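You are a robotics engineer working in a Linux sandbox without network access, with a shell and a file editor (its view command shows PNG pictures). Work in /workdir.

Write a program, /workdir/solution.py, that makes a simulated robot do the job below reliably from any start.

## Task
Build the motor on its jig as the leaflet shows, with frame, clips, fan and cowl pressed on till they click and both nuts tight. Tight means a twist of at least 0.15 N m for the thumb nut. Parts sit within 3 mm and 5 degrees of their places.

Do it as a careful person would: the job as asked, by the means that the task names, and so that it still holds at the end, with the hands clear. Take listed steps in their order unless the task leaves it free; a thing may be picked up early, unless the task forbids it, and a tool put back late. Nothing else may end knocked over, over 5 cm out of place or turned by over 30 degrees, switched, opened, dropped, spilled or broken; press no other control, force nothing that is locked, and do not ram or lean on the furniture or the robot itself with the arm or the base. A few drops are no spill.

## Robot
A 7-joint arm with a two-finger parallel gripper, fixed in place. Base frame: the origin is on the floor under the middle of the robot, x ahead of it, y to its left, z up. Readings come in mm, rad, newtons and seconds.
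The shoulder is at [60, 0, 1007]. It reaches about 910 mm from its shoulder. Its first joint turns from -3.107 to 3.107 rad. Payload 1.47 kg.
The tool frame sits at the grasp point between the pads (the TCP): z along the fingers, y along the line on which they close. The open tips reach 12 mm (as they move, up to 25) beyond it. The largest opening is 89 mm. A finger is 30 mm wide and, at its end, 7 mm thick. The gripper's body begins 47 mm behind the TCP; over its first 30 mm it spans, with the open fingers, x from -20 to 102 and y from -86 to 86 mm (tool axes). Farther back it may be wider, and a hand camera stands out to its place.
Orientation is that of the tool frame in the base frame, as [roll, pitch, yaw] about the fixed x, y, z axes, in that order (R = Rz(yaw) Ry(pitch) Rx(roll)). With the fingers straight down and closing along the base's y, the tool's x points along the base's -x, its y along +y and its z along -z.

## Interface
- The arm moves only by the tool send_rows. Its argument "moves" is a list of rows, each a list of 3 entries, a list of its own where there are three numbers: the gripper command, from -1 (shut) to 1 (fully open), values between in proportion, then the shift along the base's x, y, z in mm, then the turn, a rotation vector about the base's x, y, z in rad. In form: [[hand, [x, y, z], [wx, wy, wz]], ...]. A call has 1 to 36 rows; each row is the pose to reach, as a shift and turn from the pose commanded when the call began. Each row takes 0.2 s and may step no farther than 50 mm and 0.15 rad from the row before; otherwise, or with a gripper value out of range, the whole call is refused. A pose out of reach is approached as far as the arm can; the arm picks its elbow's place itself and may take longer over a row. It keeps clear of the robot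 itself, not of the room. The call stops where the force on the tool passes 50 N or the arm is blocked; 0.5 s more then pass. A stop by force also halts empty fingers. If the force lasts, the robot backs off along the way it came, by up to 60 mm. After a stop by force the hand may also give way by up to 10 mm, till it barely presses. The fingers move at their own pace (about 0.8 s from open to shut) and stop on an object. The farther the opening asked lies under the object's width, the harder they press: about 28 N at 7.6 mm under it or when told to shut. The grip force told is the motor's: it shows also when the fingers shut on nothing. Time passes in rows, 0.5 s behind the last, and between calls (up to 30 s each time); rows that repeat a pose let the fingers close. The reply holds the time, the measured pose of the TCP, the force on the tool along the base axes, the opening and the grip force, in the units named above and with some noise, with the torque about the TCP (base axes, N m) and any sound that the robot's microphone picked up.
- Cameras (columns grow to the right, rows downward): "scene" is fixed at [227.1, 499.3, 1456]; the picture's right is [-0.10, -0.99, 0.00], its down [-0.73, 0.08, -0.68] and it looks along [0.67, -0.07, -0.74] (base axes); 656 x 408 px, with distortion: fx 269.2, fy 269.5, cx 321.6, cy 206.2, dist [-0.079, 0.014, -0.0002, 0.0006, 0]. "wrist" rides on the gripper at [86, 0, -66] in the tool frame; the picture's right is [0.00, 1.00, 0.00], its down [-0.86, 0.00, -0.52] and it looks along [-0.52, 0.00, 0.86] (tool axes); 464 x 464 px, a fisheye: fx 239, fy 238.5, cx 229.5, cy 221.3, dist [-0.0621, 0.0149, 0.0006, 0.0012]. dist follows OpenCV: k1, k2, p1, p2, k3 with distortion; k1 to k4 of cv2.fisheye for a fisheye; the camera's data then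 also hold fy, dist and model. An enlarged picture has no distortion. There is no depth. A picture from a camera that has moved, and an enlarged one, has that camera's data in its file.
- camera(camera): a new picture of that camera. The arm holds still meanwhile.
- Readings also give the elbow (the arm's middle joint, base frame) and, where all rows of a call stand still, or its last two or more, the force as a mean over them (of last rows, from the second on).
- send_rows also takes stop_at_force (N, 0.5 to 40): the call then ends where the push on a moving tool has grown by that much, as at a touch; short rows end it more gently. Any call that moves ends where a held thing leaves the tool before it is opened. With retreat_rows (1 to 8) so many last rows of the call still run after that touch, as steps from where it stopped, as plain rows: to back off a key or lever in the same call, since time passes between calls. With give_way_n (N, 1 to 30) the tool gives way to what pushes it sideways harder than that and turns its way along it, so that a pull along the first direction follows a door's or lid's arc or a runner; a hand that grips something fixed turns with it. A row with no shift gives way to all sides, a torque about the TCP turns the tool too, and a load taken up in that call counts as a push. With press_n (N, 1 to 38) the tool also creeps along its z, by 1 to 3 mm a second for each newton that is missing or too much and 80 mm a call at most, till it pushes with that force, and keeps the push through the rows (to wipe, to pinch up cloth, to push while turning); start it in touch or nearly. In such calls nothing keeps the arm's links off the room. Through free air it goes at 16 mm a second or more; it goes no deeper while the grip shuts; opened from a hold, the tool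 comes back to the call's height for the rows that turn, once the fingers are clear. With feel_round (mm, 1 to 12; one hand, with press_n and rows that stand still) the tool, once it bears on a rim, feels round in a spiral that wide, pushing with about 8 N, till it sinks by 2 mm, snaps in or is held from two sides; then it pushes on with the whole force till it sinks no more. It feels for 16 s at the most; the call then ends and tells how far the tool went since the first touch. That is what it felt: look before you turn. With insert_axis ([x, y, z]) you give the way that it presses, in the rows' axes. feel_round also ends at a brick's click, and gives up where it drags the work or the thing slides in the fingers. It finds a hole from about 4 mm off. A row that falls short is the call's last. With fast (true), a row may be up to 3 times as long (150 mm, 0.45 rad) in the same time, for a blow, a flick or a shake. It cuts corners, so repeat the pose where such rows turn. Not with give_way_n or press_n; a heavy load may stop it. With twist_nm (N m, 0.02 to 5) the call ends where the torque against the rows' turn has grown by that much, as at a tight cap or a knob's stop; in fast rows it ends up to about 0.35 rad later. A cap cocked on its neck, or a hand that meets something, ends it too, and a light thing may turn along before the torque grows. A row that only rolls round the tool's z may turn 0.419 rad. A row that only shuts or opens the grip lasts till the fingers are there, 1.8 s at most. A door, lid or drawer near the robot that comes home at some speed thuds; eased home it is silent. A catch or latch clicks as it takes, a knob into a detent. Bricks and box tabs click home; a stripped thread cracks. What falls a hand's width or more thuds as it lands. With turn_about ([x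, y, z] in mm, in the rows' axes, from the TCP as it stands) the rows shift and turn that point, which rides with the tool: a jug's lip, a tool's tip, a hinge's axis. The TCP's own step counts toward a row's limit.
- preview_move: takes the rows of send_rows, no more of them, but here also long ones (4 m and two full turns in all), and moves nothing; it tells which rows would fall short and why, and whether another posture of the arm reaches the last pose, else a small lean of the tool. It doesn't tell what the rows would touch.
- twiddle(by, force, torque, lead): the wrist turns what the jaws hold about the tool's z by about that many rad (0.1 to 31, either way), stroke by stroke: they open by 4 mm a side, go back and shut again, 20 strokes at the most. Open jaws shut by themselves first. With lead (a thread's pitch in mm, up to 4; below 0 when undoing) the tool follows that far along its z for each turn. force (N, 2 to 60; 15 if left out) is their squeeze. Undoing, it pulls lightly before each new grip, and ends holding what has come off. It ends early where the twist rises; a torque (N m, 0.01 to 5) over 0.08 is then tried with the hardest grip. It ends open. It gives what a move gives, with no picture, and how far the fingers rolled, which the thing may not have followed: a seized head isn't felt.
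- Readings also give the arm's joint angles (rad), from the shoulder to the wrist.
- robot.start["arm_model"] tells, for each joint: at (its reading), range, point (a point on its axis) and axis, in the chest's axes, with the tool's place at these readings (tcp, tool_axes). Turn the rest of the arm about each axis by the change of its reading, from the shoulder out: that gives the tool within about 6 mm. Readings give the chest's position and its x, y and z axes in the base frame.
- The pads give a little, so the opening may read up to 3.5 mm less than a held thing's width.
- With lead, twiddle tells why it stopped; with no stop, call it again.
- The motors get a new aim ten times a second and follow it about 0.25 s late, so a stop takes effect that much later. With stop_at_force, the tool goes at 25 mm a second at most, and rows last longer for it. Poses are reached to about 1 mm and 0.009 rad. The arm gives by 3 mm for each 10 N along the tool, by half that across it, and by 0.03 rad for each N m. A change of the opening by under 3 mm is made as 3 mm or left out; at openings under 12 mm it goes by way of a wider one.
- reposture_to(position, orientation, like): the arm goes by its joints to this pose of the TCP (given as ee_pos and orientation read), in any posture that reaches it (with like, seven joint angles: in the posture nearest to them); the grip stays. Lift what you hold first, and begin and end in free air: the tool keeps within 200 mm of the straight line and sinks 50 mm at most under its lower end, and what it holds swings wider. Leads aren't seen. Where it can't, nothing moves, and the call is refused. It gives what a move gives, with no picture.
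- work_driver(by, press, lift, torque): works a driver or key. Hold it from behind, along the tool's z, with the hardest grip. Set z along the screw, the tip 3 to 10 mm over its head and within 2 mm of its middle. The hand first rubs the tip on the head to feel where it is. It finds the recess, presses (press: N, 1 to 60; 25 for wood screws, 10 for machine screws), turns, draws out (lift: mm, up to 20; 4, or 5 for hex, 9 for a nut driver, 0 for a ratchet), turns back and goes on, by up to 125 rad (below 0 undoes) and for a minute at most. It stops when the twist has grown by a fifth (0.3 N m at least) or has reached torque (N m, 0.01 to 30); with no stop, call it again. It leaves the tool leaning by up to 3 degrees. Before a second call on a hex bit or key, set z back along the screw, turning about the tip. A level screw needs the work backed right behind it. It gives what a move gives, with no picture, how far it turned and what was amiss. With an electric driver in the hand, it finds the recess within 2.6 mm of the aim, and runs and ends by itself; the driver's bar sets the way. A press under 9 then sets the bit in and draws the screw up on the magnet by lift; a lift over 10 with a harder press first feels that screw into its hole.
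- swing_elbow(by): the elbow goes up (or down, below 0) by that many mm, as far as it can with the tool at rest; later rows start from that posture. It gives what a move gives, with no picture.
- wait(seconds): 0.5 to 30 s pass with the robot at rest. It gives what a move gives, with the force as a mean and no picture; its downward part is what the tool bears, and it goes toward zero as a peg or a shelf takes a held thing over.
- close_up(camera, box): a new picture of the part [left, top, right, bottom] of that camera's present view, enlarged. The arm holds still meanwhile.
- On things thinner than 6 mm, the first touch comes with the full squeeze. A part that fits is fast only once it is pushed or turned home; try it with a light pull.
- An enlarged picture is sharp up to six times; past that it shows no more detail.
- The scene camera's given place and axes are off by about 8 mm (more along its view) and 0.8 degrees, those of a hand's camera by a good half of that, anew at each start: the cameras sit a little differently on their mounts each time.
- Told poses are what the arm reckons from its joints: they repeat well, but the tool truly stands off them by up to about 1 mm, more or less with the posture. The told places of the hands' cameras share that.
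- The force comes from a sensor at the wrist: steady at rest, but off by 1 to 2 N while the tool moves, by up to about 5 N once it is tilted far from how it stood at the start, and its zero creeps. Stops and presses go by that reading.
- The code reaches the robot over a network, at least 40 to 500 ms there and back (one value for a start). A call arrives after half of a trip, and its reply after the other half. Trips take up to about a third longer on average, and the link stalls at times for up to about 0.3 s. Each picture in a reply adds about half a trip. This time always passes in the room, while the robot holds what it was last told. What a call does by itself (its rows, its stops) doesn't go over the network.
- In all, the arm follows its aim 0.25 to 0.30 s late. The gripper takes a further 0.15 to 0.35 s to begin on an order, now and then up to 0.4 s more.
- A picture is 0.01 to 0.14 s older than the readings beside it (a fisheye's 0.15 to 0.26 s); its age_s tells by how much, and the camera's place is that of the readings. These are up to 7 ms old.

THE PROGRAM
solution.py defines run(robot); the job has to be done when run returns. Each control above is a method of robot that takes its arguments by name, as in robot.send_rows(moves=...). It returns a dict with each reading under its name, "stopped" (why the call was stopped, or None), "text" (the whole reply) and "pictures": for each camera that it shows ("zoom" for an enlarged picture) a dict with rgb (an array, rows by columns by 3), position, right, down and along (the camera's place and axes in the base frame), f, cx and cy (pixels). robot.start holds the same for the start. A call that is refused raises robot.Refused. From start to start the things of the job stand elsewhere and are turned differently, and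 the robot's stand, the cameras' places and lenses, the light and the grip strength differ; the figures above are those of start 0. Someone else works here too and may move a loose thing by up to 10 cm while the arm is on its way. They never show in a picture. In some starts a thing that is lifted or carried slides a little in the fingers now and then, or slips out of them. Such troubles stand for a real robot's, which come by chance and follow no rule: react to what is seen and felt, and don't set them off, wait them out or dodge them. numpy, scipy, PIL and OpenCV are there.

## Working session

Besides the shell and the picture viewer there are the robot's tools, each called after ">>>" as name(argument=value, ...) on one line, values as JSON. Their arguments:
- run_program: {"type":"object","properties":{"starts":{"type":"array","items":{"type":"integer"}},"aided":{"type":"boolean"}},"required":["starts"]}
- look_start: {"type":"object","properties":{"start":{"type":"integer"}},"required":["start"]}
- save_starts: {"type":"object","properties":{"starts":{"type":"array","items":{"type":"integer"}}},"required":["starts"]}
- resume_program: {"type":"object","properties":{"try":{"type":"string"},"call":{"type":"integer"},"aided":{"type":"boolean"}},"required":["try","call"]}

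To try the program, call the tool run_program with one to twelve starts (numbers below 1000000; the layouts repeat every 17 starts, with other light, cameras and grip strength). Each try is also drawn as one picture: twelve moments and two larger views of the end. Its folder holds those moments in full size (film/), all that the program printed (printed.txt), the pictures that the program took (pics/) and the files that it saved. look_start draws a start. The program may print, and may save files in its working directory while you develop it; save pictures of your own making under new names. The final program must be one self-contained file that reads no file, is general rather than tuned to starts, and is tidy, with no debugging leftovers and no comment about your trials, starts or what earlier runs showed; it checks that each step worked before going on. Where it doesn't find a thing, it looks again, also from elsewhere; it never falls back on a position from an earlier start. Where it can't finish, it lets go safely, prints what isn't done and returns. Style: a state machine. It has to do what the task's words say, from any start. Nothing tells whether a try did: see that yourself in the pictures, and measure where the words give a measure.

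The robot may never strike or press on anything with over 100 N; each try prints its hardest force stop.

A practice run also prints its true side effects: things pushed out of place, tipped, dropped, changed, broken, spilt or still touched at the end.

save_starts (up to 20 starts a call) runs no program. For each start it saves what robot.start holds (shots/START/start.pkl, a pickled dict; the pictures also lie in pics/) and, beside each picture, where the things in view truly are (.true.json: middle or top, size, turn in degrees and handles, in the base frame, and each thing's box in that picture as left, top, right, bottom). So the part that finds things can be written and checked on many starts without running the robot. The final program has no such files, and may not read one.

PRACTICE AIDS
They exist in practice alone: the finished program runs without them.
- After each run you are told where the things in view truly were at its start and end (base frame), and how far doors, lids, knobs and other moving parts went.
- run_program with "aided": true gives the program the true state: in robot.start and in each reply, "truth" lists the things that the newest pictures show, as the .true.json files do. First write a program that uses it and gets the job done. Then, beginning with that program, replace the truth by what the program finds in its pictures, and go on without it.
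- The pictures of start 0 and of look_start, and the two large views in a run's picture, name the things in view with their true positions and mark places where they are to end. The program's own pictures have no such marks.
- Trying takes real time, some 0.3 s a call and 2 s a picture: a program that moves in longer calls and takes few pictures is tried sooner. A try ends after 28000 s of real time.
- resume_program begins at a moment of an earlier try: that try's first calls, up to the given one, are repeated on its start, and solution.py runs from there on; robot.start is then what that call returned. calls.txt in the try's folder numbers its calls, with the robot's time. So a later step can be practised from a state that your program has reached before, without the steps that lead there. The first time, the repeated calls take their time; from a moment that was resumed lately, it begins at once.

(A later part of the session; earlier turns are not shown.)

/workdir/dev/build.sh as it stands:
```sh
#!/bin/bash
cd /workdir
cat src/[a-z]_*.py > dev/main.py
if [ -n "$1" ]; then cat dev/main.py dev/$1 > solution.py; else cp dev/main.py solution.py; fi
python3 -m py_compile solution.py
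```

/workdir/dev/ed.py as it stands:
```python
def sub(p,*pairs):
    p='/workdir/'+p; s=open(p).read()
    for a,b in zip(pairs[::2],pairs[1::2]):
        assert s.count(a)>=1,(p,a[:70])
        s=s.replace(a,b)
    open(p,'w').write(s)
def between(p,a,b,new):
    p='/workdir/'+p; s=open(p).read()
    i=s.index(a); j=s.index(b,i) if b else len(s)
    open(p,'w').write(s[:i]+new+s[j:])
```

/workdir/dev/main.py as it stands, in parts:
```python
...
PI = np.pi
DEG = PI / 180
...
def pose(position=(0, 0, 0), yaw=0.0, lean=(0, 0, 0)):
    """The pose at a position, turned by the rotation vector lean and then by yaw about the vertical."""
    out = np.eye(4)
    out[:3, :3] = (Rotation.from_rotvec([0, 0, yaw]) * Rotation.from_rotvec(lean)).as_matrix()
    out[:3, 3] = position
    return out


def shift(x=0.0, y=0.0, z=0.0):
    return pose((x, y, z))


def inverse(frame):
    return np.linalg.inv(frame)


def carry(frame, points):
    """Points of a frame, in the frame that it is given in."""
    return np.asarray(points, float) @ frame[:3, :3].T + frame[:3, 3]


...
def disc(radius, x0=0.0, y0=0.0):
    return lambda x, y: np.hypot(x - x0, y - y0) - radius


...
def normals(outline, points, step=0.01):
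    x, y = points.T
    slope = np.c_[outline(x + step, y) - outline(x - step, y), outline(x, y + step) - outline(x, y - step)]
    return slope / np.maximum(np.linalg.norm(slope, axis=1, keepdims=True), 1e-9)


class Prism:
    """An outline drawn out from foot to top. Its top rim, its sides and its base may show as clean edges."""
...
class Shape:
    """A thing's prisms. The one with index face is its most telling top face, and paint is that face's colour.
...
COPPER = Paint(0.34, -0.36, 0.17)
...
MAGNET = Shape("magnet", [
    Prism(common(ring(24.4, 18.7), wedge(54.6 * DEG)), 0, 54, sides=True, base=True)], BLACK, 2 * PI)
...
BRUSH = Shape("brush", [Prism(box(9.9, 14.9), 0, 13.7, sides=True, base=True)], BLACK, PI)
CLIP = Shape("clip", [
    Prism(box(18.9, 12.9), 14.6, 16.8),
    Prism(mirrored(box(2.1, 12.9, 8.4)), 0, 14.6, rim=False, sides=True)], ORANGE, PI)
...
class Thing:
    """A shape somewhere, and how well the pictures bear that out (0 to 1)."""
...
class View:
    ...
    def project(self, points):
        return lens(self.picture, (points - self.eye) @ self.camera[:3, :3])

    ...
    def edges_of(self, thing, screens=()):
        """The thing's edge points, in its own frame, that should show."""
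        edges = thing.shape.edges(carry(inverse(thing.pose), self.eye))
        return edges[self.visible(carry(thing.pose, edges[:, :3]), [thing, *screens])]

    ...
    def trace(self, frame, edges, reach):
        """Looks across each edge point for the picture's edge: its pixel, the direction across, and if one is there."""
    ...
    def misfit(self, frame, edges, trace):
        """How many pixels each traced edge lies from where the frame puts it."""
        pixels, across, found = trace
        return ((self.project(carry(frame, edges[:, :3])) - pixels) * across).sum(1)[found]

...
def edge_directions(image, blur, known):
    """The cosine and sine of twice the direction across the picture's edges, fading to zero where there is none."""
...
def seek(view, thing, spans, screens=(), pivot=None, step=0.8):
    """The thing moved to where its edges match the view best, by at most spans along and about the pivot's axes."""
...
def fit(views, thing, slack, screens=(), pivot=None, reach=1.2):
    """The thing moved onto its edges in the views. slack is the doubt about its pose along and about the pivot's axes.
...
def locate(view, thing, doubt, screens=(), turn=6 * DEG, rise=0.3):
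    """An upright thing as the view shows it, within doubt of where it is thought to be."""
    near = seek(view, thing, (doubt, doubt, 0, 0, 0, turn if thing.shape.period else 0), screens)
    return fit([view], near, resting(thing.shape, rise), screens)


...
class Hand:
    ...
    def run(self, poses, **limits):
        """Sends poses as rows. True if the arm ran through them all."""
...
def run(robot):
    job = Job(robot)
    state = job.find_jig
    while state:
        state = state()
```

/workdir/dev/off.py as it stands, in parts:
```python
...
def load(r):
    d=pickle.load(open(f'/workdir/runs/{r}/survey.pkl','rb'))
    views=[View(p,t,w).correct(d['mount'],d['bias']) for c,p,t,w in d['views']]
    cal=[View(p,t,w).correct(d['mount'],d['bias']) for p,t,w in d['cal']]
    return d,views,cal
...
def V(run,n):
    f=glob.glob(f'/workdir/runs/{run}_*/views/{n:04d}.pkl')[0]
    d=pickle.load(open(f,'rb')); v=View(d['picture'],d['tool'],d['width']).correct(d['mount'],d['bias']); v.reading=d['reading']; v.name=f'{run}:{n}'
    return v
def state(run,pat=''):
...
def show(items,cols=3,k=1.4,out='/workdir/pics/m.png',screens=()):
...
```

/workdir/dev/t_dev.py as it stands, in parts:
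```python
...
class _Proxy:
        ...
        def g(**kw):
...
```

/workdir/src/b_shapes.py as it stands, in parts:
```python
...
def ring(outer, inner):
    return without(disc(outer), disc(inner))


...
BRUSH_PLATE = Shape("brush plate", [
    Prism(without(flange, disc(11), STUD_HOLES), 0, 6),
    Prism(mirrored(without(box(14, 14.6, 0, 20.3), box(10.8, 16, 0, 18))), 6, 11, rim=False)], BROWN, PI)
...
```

View /workdir/pics/m.png

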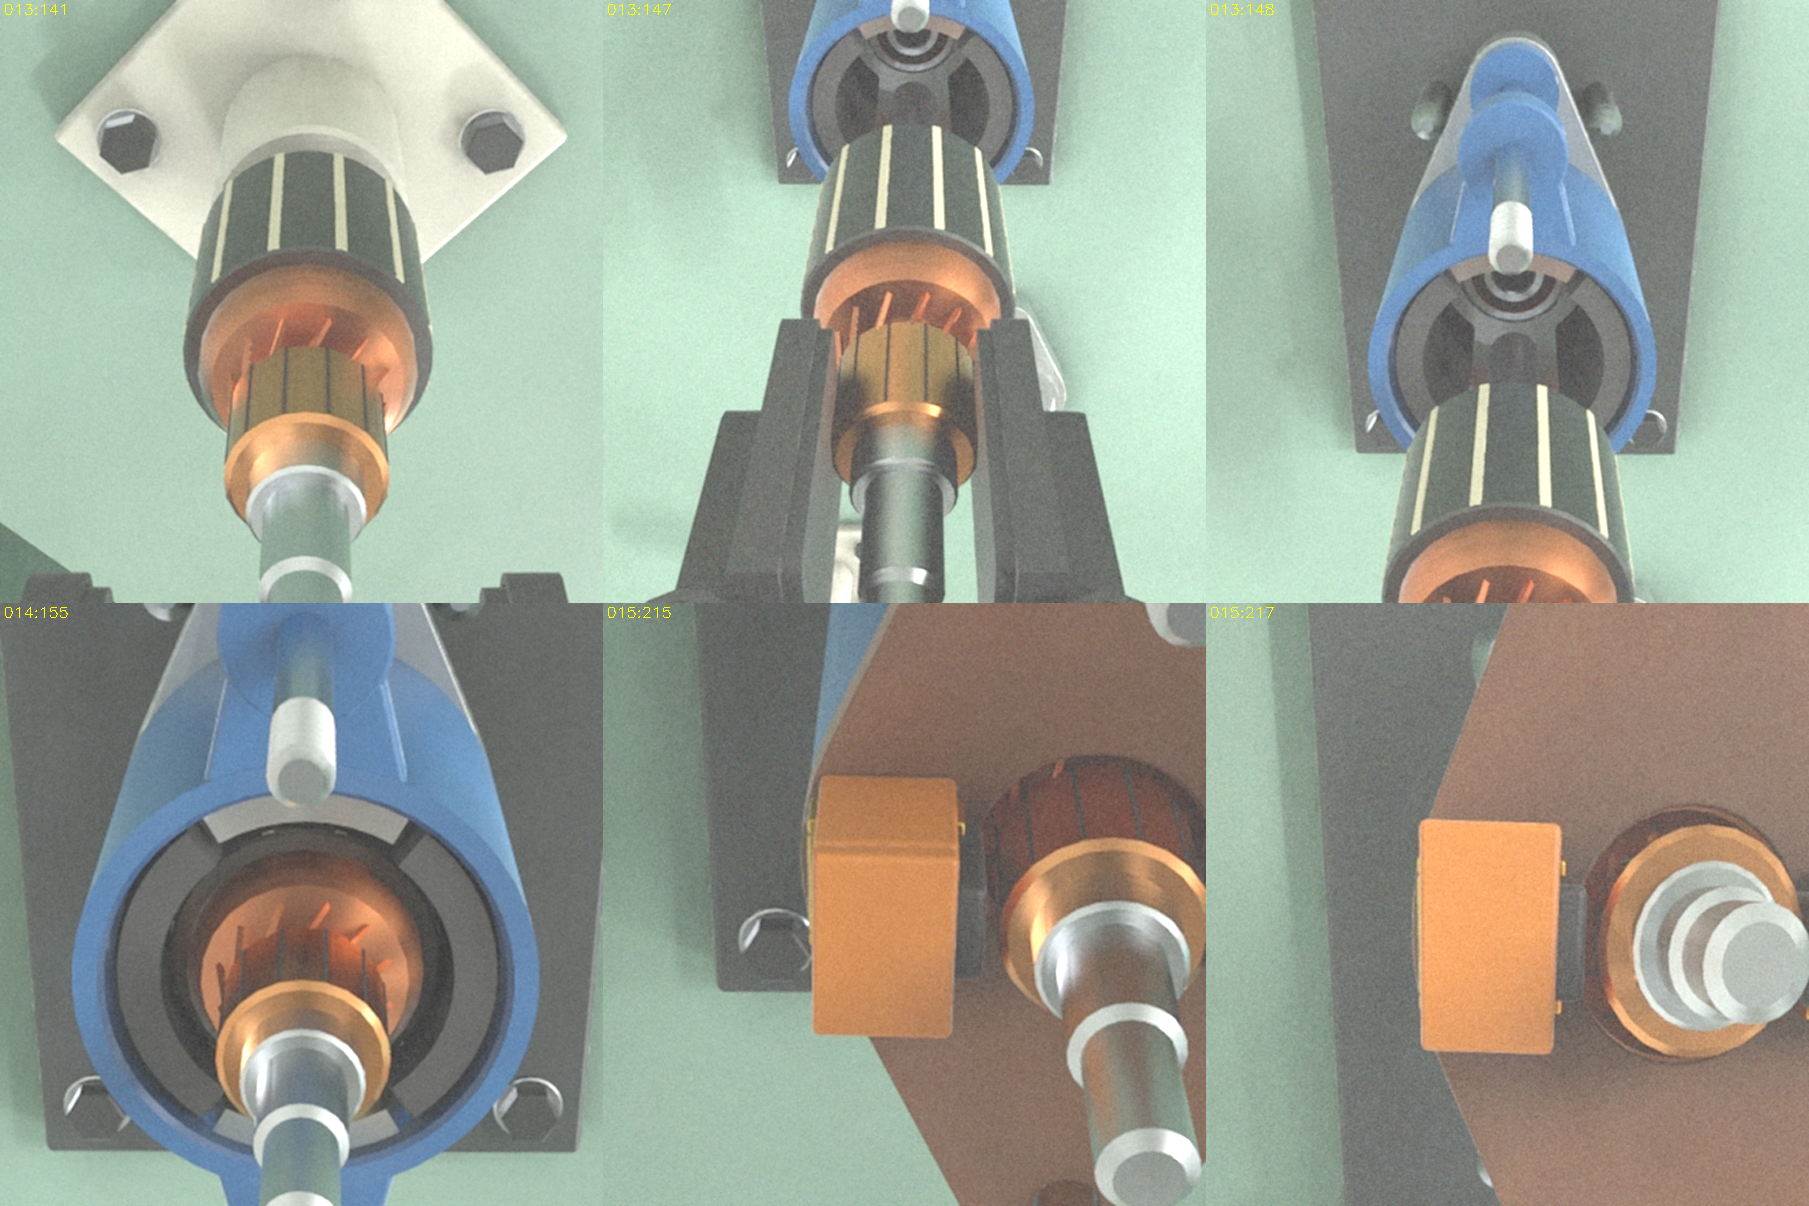

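```bash
cd /workdir/dev; cat > circ.py <<'EOF'
from off import *
def circle(r,z,n=90):
    a=np.linspace(0,2*PI,n,endpoint=False); return np.c_[r*np.cos(a),r*np.sin(a),z+0*a,-np.sin(a),np.cos(a),0*a]
def hough(views,frame,rs,zs,shape=None):
    out=np.zeros((len(zs),len(rs)))
    for v in views:
        c,s=edge_directions(v.image,0.8,np.ones(v.image.shape[:2],bool))
        for i,z in enumerate(zs):
            E=np.stack([circle(r,z,60) for r in rs]); P=carry(frame,E[...,:3]); px=v.project(P); run=v.project(P+0.1*E[...,3:]@frame[:3,:3].T)-px
            d=2*np.arctan2(run[...,1],run[...,0])+PI; g=px.astype(np.float32)
            m=cv2.remap(c,g[...,0],g[...,1],1)*np.cos(d)+cv2.remap(s,g[...,0],g[...,1],1)*np.sin(d)
            out[i]+=m.mean(1)/len(views)
    return out
def peaks(H,rs,zs,n=20):
    H=H.copy(); o=[]
    for _ in range(n):
        i,j=np.unravel_index(H.argmax(),H.shape); o.append((round(zs[i],1),round(rs[j],2),round(H[i,j],2)))
        H[np.ix_(abs(zs-zs[i])<1.6,abs(rs-rs[j])<0.45)]=-1
    return sorted(o)
EOF
cat > y1.py <<'EOF'
from circ import *
job=state('015','13_choose'); J=job.jig.pose
vs=[V('015',n) for n in (215,217,244,246,228,270)]
best=[]
for x in np.arange(-0.5,2.1,0.25):
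  for y in np.arange(-0.5,2.1,0.25):
    rs=np.arange(2.8,3.5,0.1); zs=np.arange(124,128,0.25)
    H=hough(vs,J@shift(x,y,0),rs,zs); best.append((H.max(),x,y,peaks(H,rs,zs,1)))
print(sorted(best)[-3:])
_,x,y,_=max(best)
rs=np.arange(2.5,18,0.08); zs=np.arange(55,130,0.25)
H=hough(vs,J@shift(x,y,0),rs,zs); print([tuple(map(float,p)) for p in peaks(H,rs,zs,16)])
EOF
time python3 y1.py
```

```text
[(np.float64(0.4298890358641463), np.float64(0.5), np.float64(1.0), [(np.float64(126.0), np.float64(2.8), np.float64(0.43))]), (np.float64(0.5227162081783565), np.float64(0.75), np.float64(1.0), [(np.float64(126.5), np.float64(2.8), np.float64(0.52))]), (np.float64(0.5252833562575616), np.float64(1.0), np.float64(1.0), [(np.float64(126.8), np.float64(2.8), np.float64(0.53))])]
[(87.8, 9.06, 0.34), (88.5, 9.54, 0.41), (90.0, 10.02, 0.53), (91.2, 9.38, 0.39), (92.0, 9.86, 0.37), (95.0, 6.5, 0.41), (96.0, 6.98, 0.52), (96.8, 6.5, 0.4), (97.8, 7.14, 0.45), (108.8, 4.66, 0.35), (109.8, 5.14, 0.48), (110.5, 3.86, 0.45), (125.2, 4.02, 0.6), (125.8, 4.5, 0.33), (126.5, 2.74, 0.54), (128.2, 2.9, 0.36)]
real	0m27.531s
user	0m27.300s
sys	0m0.131s
```

```bash
cd /workdir/dev; cat > y2.py <<'EOF'
from circ import *
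job=state('015','13_choose'); J=job.jig.pose
vs=[V('015',n) for n in (215,217,244,246,228,270)]
F=J@shift(0.85,1.0,0)
C=[(10.02,90),(7,96),(5.1,109.8),(4.0,125.2),(2.8,126.6),(3.9,110.6)]
show([(v,[carry(F,circle(r,z,40)[:,:3]) for r,z in C]) for v in vs[:4]],2,1.8)
EOF
python3 y2.py
```

```text
(no output)
```

View /workdir/pics/m.png

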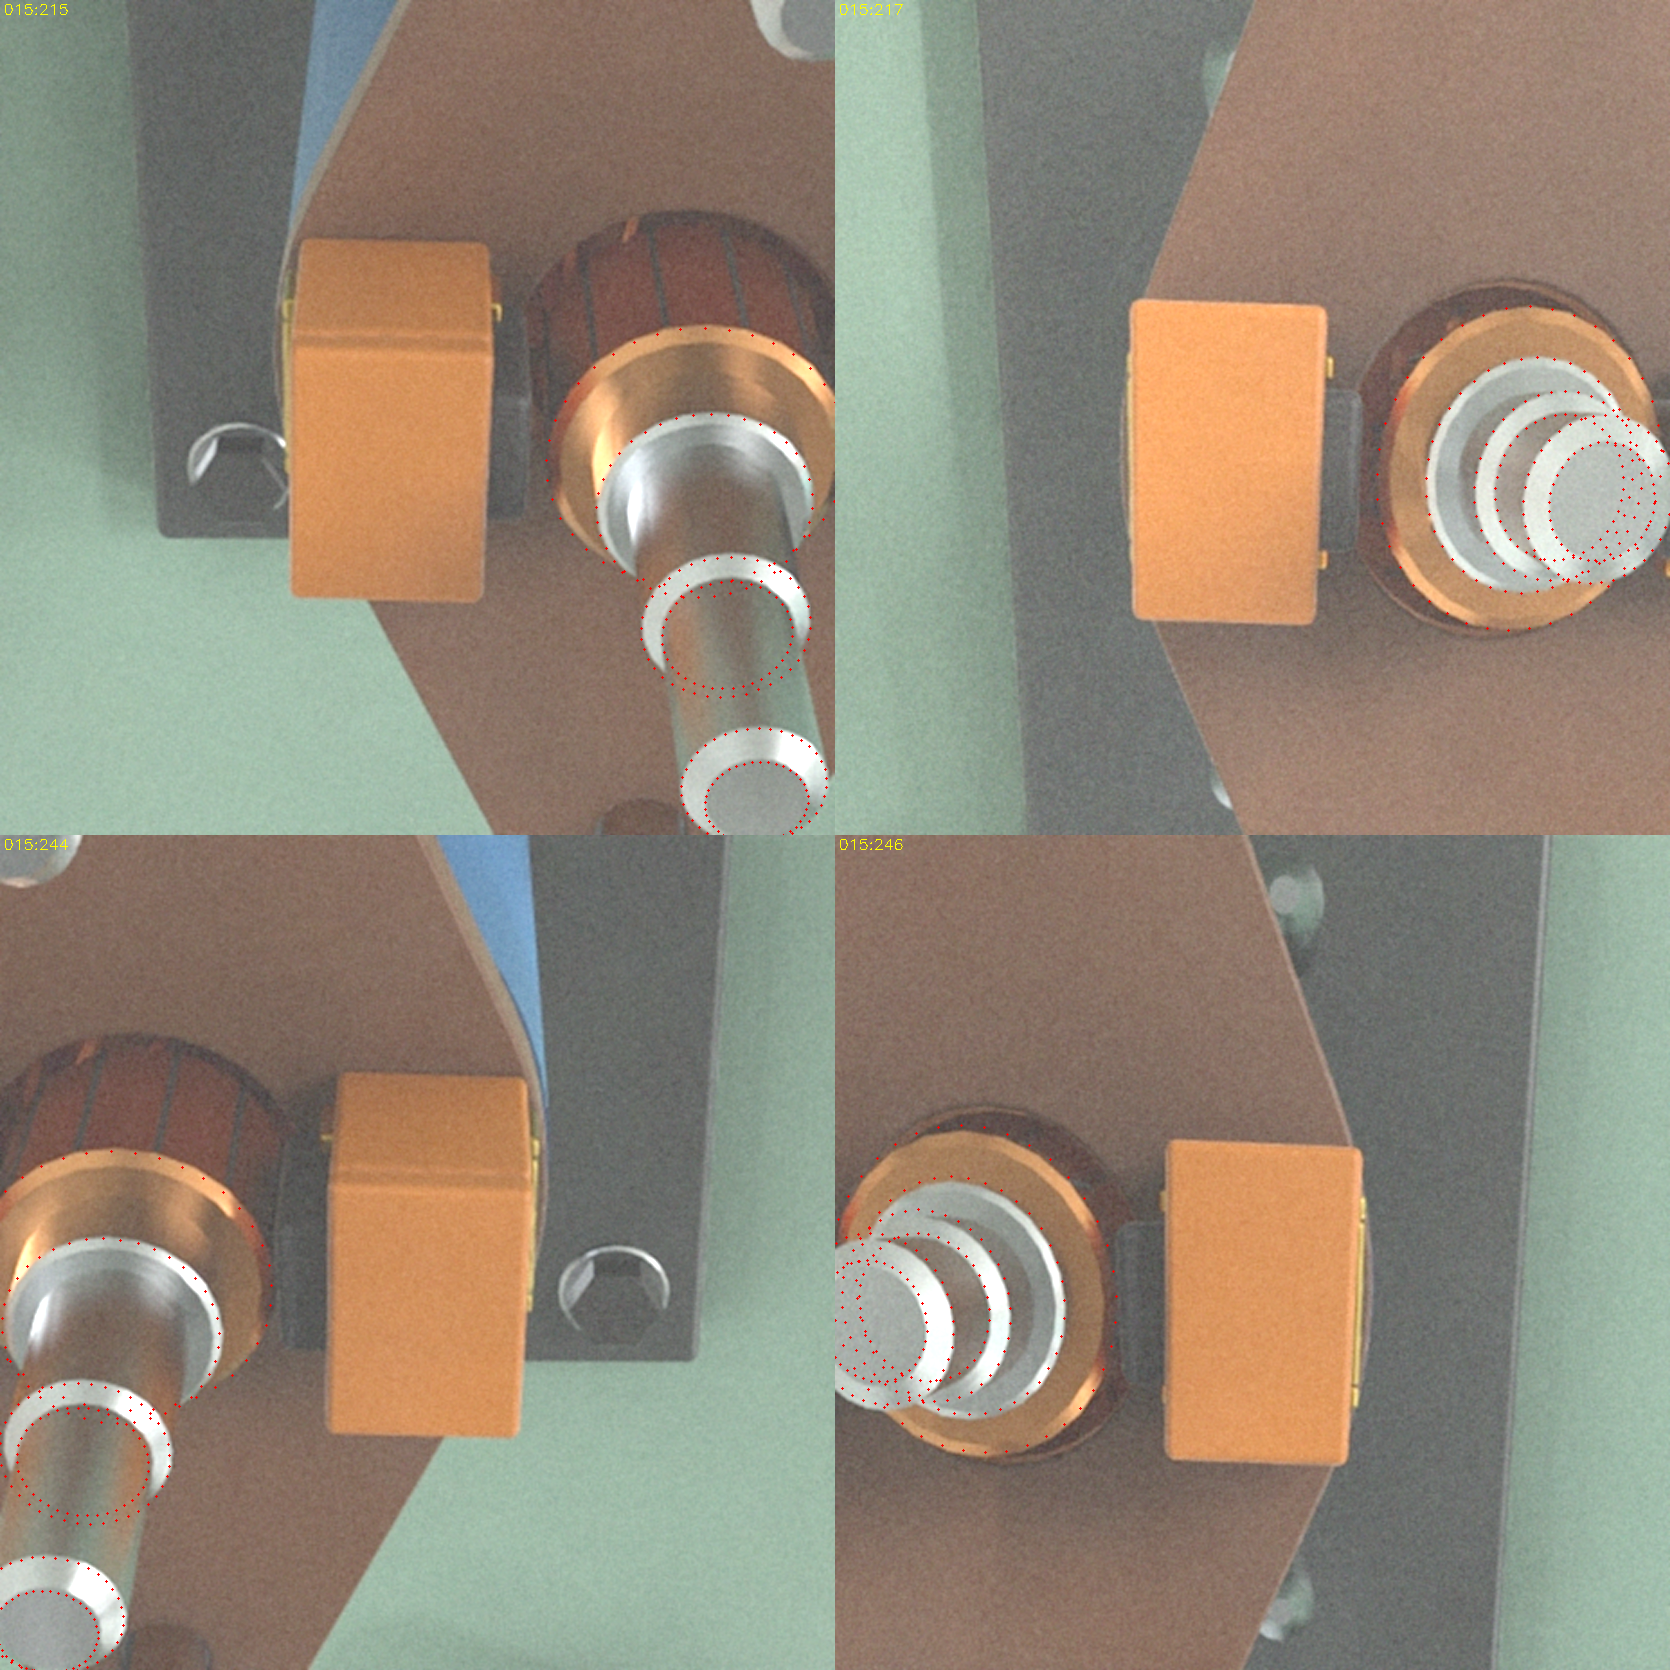

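```bash
cd /workdir/dev; cat > y3.py <<'EOF'
from circ import *
A=Shape("armature", [
    Prism(disc(17.5), 40, 78, rim=False,sides=True),
    Prism(disc(10), 87, 109.4, sides=True),
    Prism(disc(7), 109.4, 115.5),
    Prism(disc(5), 115.5, 129.1,sides=True),
    Prism(disc(4), 129.1, 144.7,sides=True),
    Prism(disc(2.8), 144.7, 146)], COPPER, face=1)
job=state('015','13_choose'); J=job.jig.pose
v=V('013',141)
t=Thing(A,J@shift(-326,50,-25.5))
t=seek(v,t,(6,6,0,0,0,0),step=0.4); t=fit([v],t,(3,3,0.01,0.001,0.001,1e-5)); print(t.score,t.pose[:3,3])
v2=V('013',147); t2=Thing(A,J@shift(0.7,0.7,66.8)); t2=seek(v2,t2,(6,1,6,0,0,0),step=0.4); t2=fit([v2],t2,(3,3,3,0.02,0.02,1e-5)); print(t2.score,(inverse(J)@t2.pose)[:3,2:])
v3=V('014',155); t3=Thing(A,J@shift(0.7,0.7,-19.5)); t3=seek(v3,t3,(3,3,0,0,0,0),step=0.4); t3=fit([v3],t3,(3,3,0.01,0.002,0.002,1e-5)); print(t3.score,(inverse(J)@t3.pose)[:3,2:])
rs=np.arange(12,19,0.08); zs=np.arange(30,95,0.25)
for vv,tt in ((v,t),(v2,t2),(v3,t3)):
    H=hough([vv],tt.pose,rs,zs); print([tuple(map(float,p)) for p in peaks(H,rs,zs,8)])
C=[(17.5,z) for z in (40,50,60,70,80)]
show([(a,[b]+[carry(b.pose,circle(r,z,40)[:,:3]) for r,z in C]) for a,b in ((v,t),(v2,t2),(v3,t3))],3,1.4)
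EOF
python3 y3.py
```

```text
0.9547511312217195 [399.33 520.22 748.18]
0.8186813186813187 [[-0.    0.6 ]
 [ 0.    0.6 ]
 [ 1.   62.44]]
0.8015564202334631 [[ -0.    -0.11]
 [  0.     1.01]
 [  1.   -19.5 ]]
[(33.0, 14.88, 0.48), (34.8, 15.52, 0.45), (37.0, 16.16, 0.48), (49.2, 17.84, 0.45), (80.8, 17.6, 0.51), (81.0, 14.8, 0.45), (81.5, 17.12, 0.58), (82.0, 15.28, 0.53)]
[(38.8, 14.08, 0.38), (40.8, 14.88, 0.45), (41.8, 15.36, 0.37), (80.5, 16.64, 0.38), (80.8, 14.88, 0.42), (81.2, 17.12, 0.43), (81.8, 15.36, 0.4), (88.0, 12.72, 0.38)]
[(85.2, 14.96, 0.31), (85.5, 18.96, 0.32), (86.5, 18.48, 0.41), (88.0, 12.96, 0.54), (88.2, 18.32, 0.32), (89.8, 13.36, 0.4), (91.0, 13.92, 0.32), (93.2, 16.56, 0.31)]
```

View /workdir/pics/m.png

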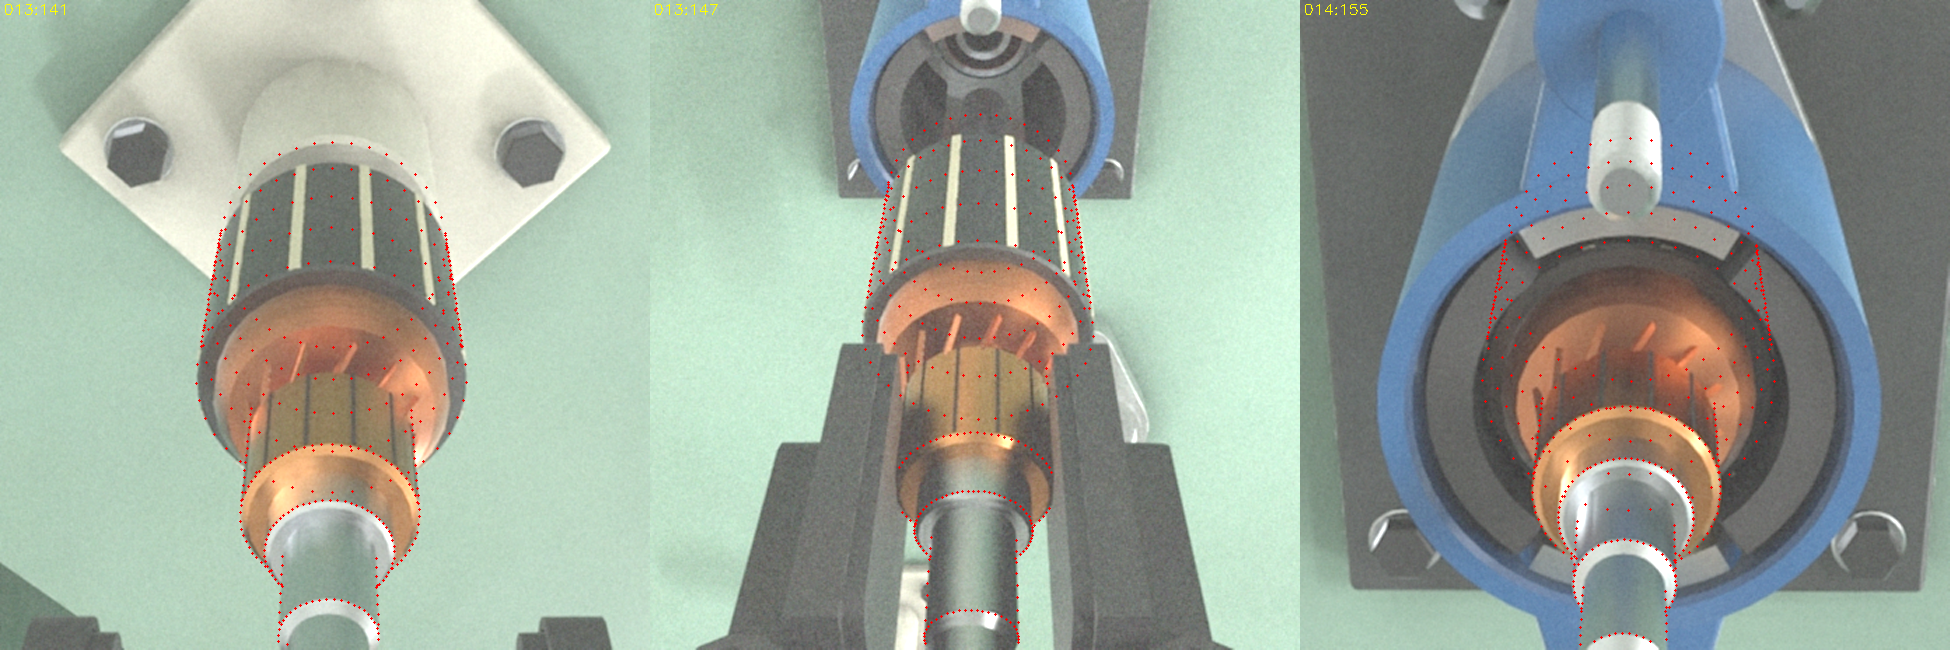

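```bash
cd /workdir/dev; python3 - <<'EOF'
from ed import *
between('src/b_shapes.py','ARMATURE = Shape','BRUSH_PLATE = Shape','''ARMATURE = Shape("armature", [
    Prism(disc(17.3), 47.5, 81.2, sides=True, base=True),
    Prism(ring(15, 7), 81.2, 81.3),
    Prism(disc(13), 81.3, 88, rim=False),
    Prism(disc(10), 88, 109.4, sides=True),
    Prism(disc(7), 109.4, 115.5),
    Prism(disc(5), 115.5, 129.1, sides=True),
    Prism(disc(4), 129.1, 144.7, sides=True),
    Prism(disc(2.8), 144.7, 146),
    Prism(disc(5), 0, 47.5, rim=False)], COPPER, face=1)
''')
EOF
./build.sh t_dev.py; cat > y4.py <<'EOF'
from circ import *
job=state('015','13_choose'); J=job.jig.pose
it=[]
for (r,n),P in [(('014',157),shift(297,79.5,-15.8)),(('014',162),shift(0,0.8,143)),(('014',169),shift(.4,.7,70.3)),(('014',178),shift(.4,.7,70.3)),(('014',193),shift(.4,.7,70.3)),(('015',207),shift(.2,.3,70.3))]:
    v=V(r,n); t=locate(v,Thing(BRUSH_PLATE,J@P),2); print(t.score,(inverse(J)@t.pose)[:3,3]); it.append((v,[t]))
show(it,3,1.4)
EOF
python3 y4.py
```

```text
0.7511111111111111 [297.    79.5  -15.88]
0.5849056603773585 [ -0.01   0.93 143.23]
0.5374449339207048 [-0.28  0.59 70.35]
0.6583850931677019 [-0.51 -0.18 70.08]
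0.6216216216216216 [ 0.4   0.89 70.19]
0.5849056603773585 [ 0.19  0.3  69.94]
```

View /workdir/pics/m.png

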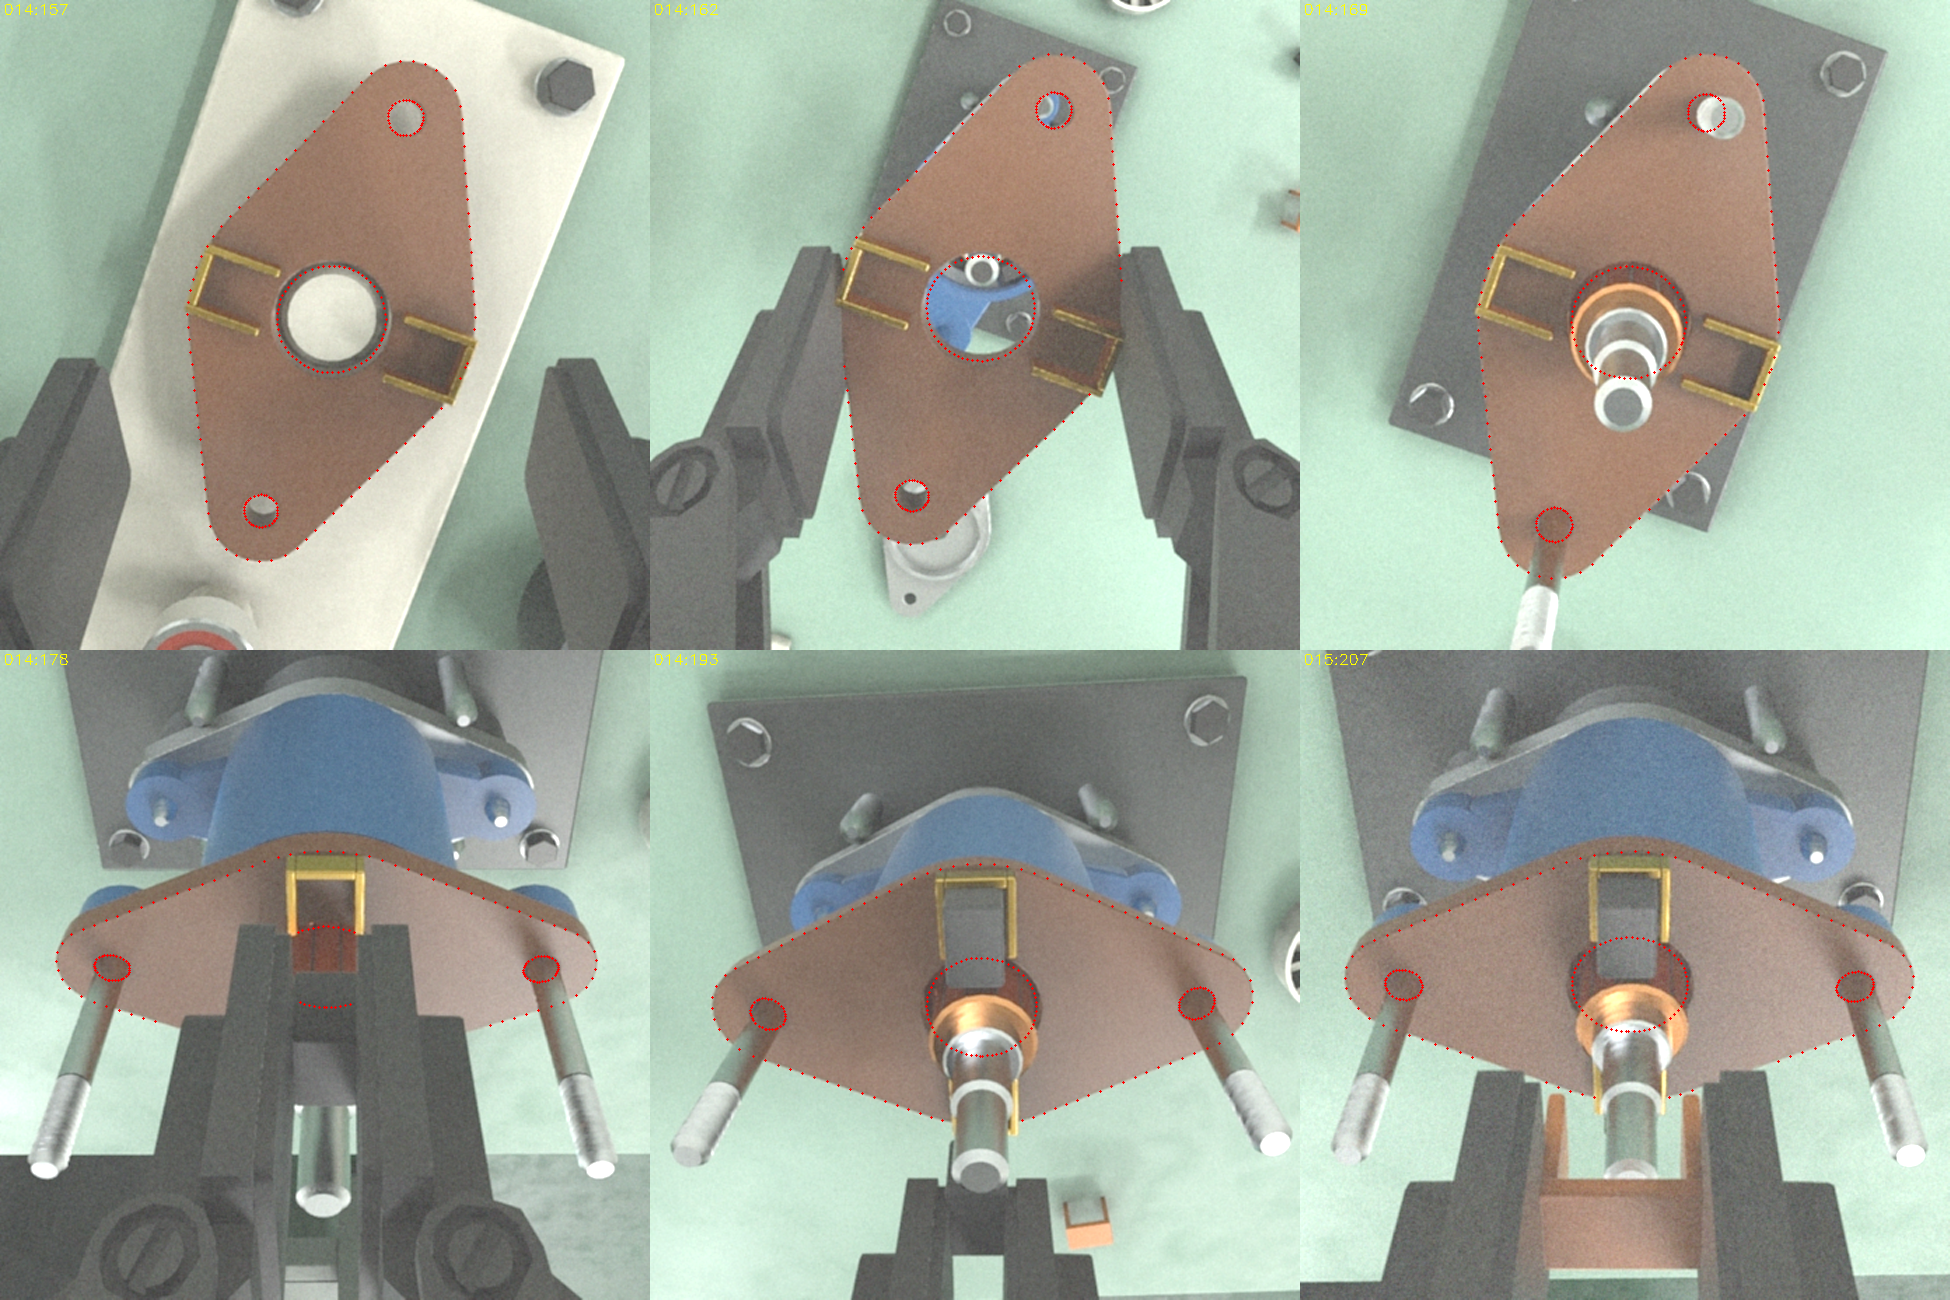

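```bash
cd /workdir/dev; cat > dims.py <<'EOF'
from circ import *
def refine(groups,key,zkey=None,screens=(),pix=(5,3,2.5),prior=(3,3,0.3,0.003,0.003,0.1)):
    """groups: list of (views,thing[,prior]). key(edge row)->name of normal offset; zkey -> name of height offset"""
    shape=groups[0][1].shape; par={}; ch=[np.zeros(6) for g in groups]
    base=[]
    for gi,g in enumerate(groups):
        for v in g[0]:
            e=v.edges_of(g[1],screens)
            n=np.zeros((len(e),3)); lev=e[:,5]==0
            n[lev,0]=e[lev,4]; n[lev,1]=-e[lev,3]
            for i in np.flatnonzero(~lev):
                p=min(shape.prisms,key=lambda p:abs(p.outline(e[i,:1],e[i,1:2])[0])+(9 if not p.foot<=e[i,2]<=p.top else 0)); n[i,:2]=normals(p.outline,e[i:i+1,:2])[0]
            ks=[key(r,m) for r,m in zip(e,n)]; zs=[zkey(r) if zkey and r[5]==0 else None for r in e]
            for k in ks+zs:
                if k: par.setdefault(k,0.0)
            base.append((gi,v,e,n,ks,zs))
    names=list(par); x=np.zeros(len(names)+6*len(groups))
    idx=lambda ks:np.array([names.index(k) if k else -1 for k in ks])
    base=[(gi,v,e,n,idx(ks),idx(zs)) for gi,v,e,n,ks,zs in base]
    def geo(x,b):
        gi,v,e,n,ki,zi=b; p=np.r_[x[:len(names)],0]; c=x[len(names)+6*gi:][:6]*np.array(groups[gi][2] if len(groups[gi])>2 else prior)
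        E=e.copy(); E[:,:3]+=n*p[ki][:,None]; E[:,2]+=p[zi]
        return groups[gi][1].pose@pose(c[:3],lean=c[3:]),E
    for px in pix:
        tr=[b[1].trace(*geo(x,b),px) for b in base]
        def f(x): return np.concatenate([b[1].misfit(*geo(x,b),t) for b,t in zip(base,tr)]+[x[:len(names)]*0.5,x[len(names):]*1.5])
        x=least_squares(f,x,loss='soft_l1',f_scale=0.5).x
    print({k:round(float(v),2) for k,v in zip(names,x)},'rms',np.median(abs(f(x))).round(2))
    return [(b[1],[carry(geo(x,b)[0],geo(x,b)[1][:,:3])]) for b in base],[geo(x,b)[0] for b in base]
EOF
cat > y5.py <<'EOF'
from dims import *
job=state('015','13_choose'); J=job.jig.pose
def L(r,n,sh,P,d=2):
    v=V(r,n); t=locate(v,Thing(sh,J@P),d); return v,t
g=[]
for (r,n),P in [(('014',157),shift(297,79.5,-15.8)),(('014',162),shift(0,0.8,143)),(('014',169),shift(.4,.7,70.3)),(('014',178),shift(.4,.7,70.3)),(('014',193),shift(.4,.7,70.3)),(('015',207),shift(.2,.3,70.3))]:
    v,t=L(r,n,BRUSH_PLATE,P); g.append(([v],t))
def key(e,n):
    r=np.hypot(*e[:2])
    return 'hole' if r<15 else 'stud' if np.hypot(abs(e[0])-43,e[1])<5 else 'end' if abs(e[0])>47 else 'mid' if abs(e[0])<12 else 'flat'
refine(g,key,pix=(8,5,3,2.5))
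it=[]
print('brush')
g=[([v],t) for v,t in (L('014',171,BRUSH,pose((110.6,-135.35,-33.6),-23.7*DEG)),L('014',187,BRUSH,pose((174.1,-174.45,-33.4),-159.2*DEG)))]
a,_=refine(g,lambda e,n:('side' if e[5] else 'top' if e[2]>5 else 'base')+('x' if abs(n[0])>.7 else 'y'),lambda e:'ztop' if e[2]>5 else None,pix=(8,5,3)); it+=a
print('clip')
g=[([v],t) for v,t in (L('015',201,CLIP,pose((37.4,-159.35,-33.4),8.3*DEG)),L('015',219,CLIP,pose((188.55,-119,-33.4),-167.4*DEG)))]
g.append(([V('015',215),V('015',217)],Thing(CLIP,J@pose((1.23,21.48,76.5),-1.3*DEG))))
g.append(([V('015',244),V('015',246)],Thing(CLIP,J@pose((0.27,-19.33,76.5),178*DEG))))
a,_=refine(g,lambda e,n:('side' if e[5] else 'top')+('x' if abs(n[0])>.7 else 'y'),lambda e:'ztop' if e[2]>5 else None,pix=(8,5,3)); it+=a[:2]
print('magnet')
g=[([v],t) for v,t in (L('013',104,MAGNET,pose((-399.3,-43.6,-33.4),-16.2*DEG)),L('013',124,MAGNET,pose((-293.1,-8.16,-33.4),-136.5*DEG)))]
def key(e,n):
    rad=n[:2]@e[:2]/np.hypot(*e[:2])
    return ('side' if e[5] else 'top' if e[2]>5 else 'base')+('out' if rad>.7 else 'in' if rad<-.7 else 'end')
a,_=refine(g,key,lambda e:'ztop' if e[2]>5 else None,pix=(8,5,3)); it+=a
show(it,3,1.4)
EOF
python3 y5.py
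```

```text
{'stud': -0.08, 'hole': -0.89, 'mid': -0.05, 'flat': -0.02, 'end': -0.09} rms 0.34
brush
{'topx': -0.17, 'topy': -0.79, 'basex': -0.08, 'basey': -3.0, 'sidey': -1.21, 'sidex': -0.17, 'ztop': 3.51} rms 0.11
clip
{'topx': 0.2, 'topy': 0.16, 'sidex': 0.14, 'ztop': -0.84, 'sidey': 0.17} rms 0.3
magnet
{'topend': -0.63, 'topout': 0.07, 'topin': -0.35, 'baseend': 0.1, 'baseout': 0.56, 'sideend': 0.14, 'sideout': 0.53, 'sidein': -0.08, 'ztop': -1.09} rms 0.11
```

View /workdir/pics/m.png

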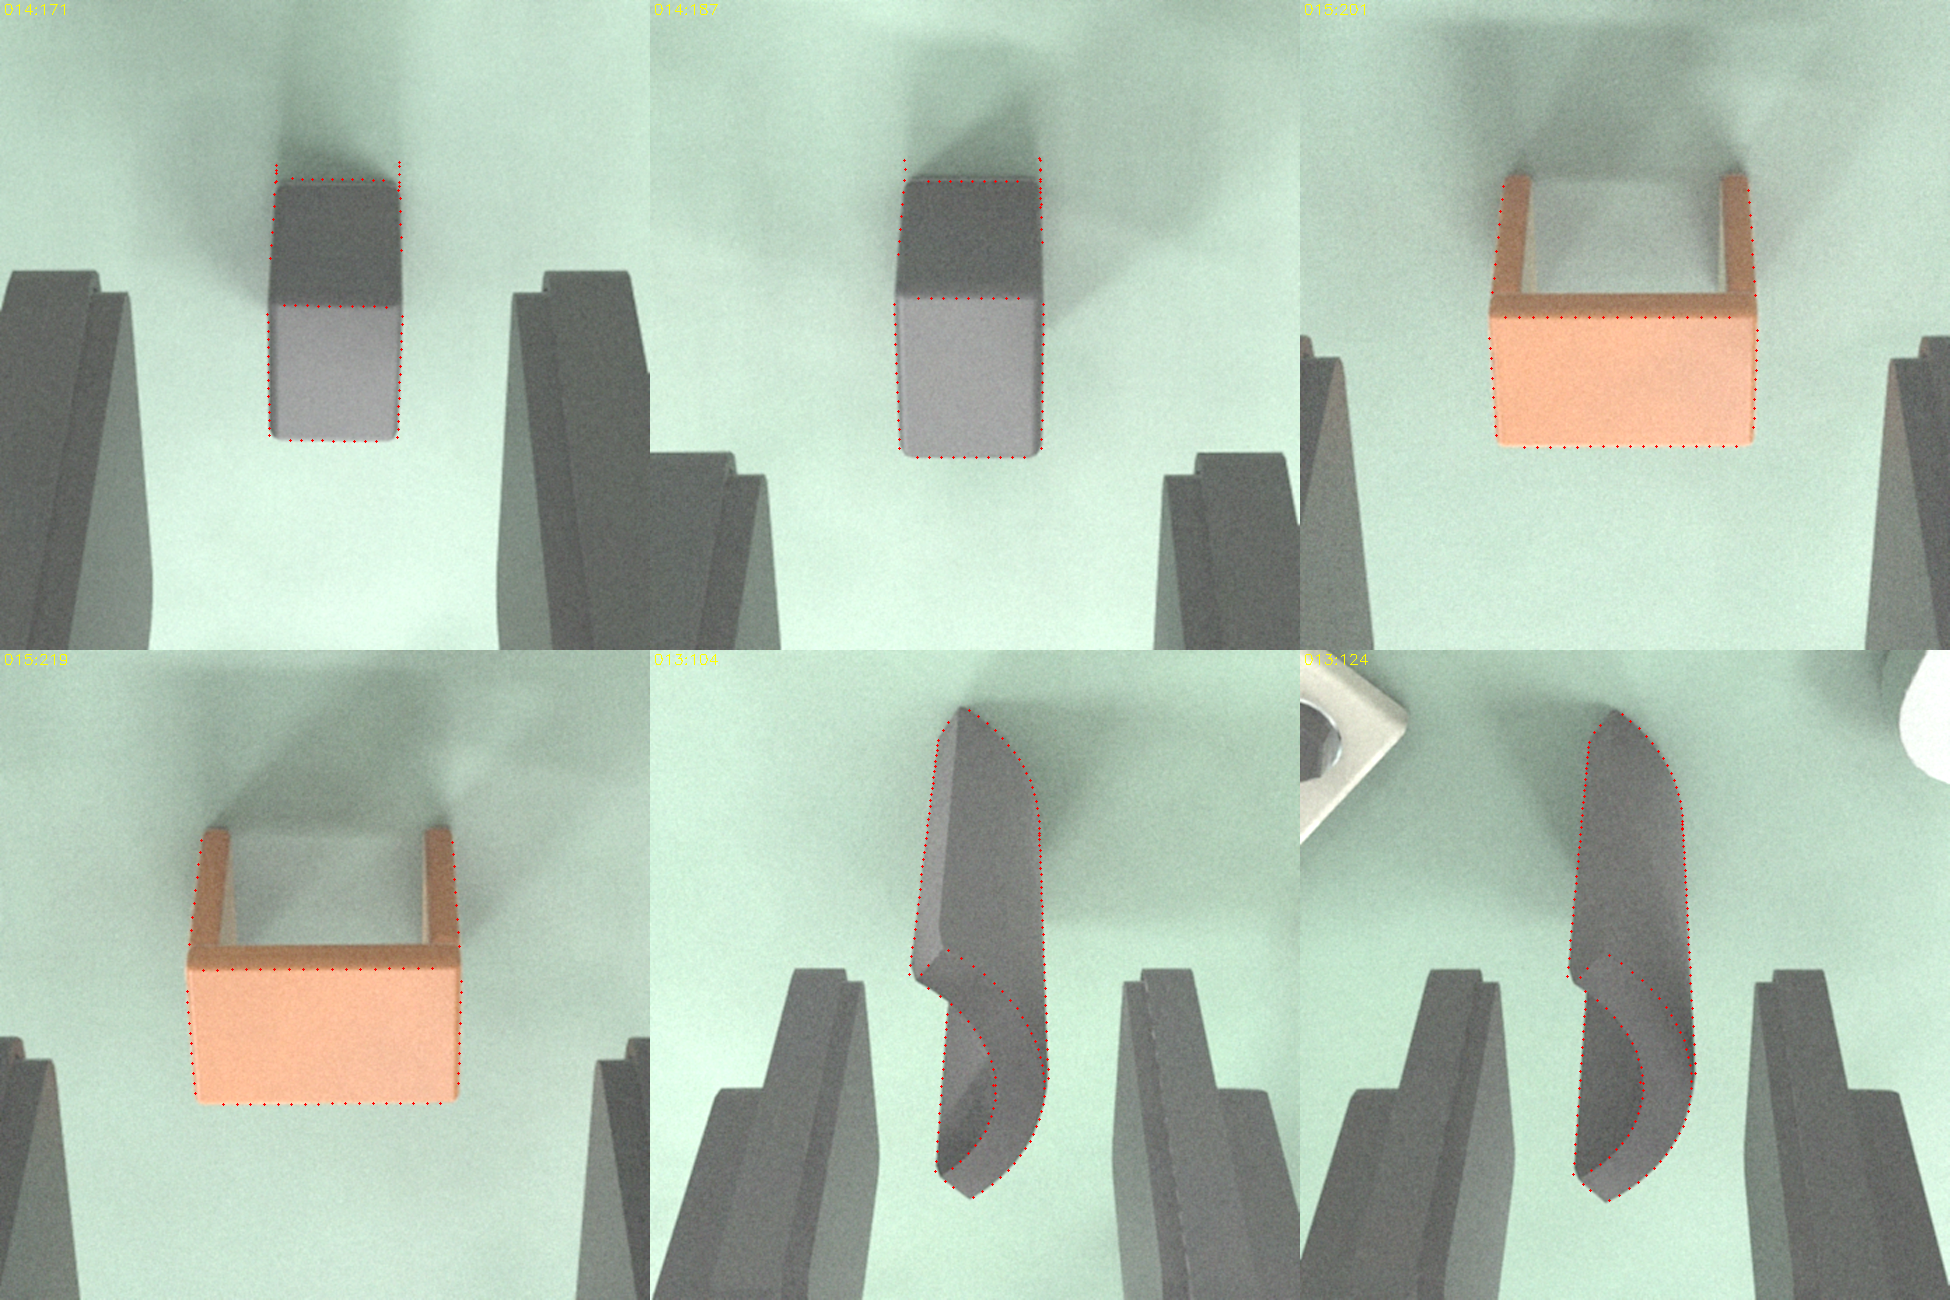

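```bash
cd /workdir/dev; sed -i "s/lambda e:'ztop' if e\[2\]>5 else None/None/" y5.py; python3 y5.py; python3 - <<'EOF'
import json,glob
seen={}
for f in glob.glob('/workdir/shots/*/pics/*.true.json'):
    for t in json.load(open(f))['things']:
        seen.setdefault(t['name'],t)
for k,t in seen.items(): print(k,{a:b for a,b in t.items() if a in('size','foot_top_z')})
EOF
```

```text
{'stud': -0.08, 'hole': -0.89, 'mid': -0.05, 'flat': -0.02, 'end': -0.09} rms 0.34
brush
{'topx': -0.0, 'topy': -0.56, 'basex': 0.11, 'basey': -0.21, 'sidey': 1.03, 'sidex': 0.0} rms 0.1
clip
{'topx': 0.2, 'topy': 0.16, 'sidex': 0.12, 'sidey': 0.16} rms 0.3
magnet
{'topend': -0.48, 'topout': -0.39, 'topin': 0.05, 'baseend': -0.07, 'baseout': -0.36, 'sideend': 0.47, 'sideout': 0.04, 'sidein': 0.5} rms 0.12
drive end shield {'size': [108.0, 58.0, 24.0], 'foot_top_z': [740.0, 764.0]}
small ball bearing {'size': [26.0, 26.0, 8.0], 'foot_top_z': [758.0, 766.0]}
curved magnet {'size': [41.0, 14.0, 54.0], 'foot_top_z': [740.0, 794.0]}
small armature {'size': [35.0, 35.0, 146.0], 'foot_top_z': [748.0, 894.0]}
brush plate {'size': [108.0, 58.0, 11.0], 'foot_top_z': [758.0, 769.0]}
small carbon brush {'size': [10.0, 15.0, 14.0], 'foot_top_z': [740.0, 754.0]}
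spacer sleeve {'size': [15.0, 15.0, 20.0], 'foot_top_z': [740.0, 760.0]}
fan end shield {'size': [108.0, 58.0, 16.0], 'foot_top_z': [740.0, 756.0]}
motor frame {'size': [106.0, 58.0, 110.0], 'foot_top_z': [740.0, 850.0]}
brush clip {'size': [19.0, 13.0, 17.0], 'foot_top_z': [740.0, 757.0]}
thumb nut {'size': [23.0, 23.0, 15.0], 'foot_top_z': [740.0, 755.0]}
```

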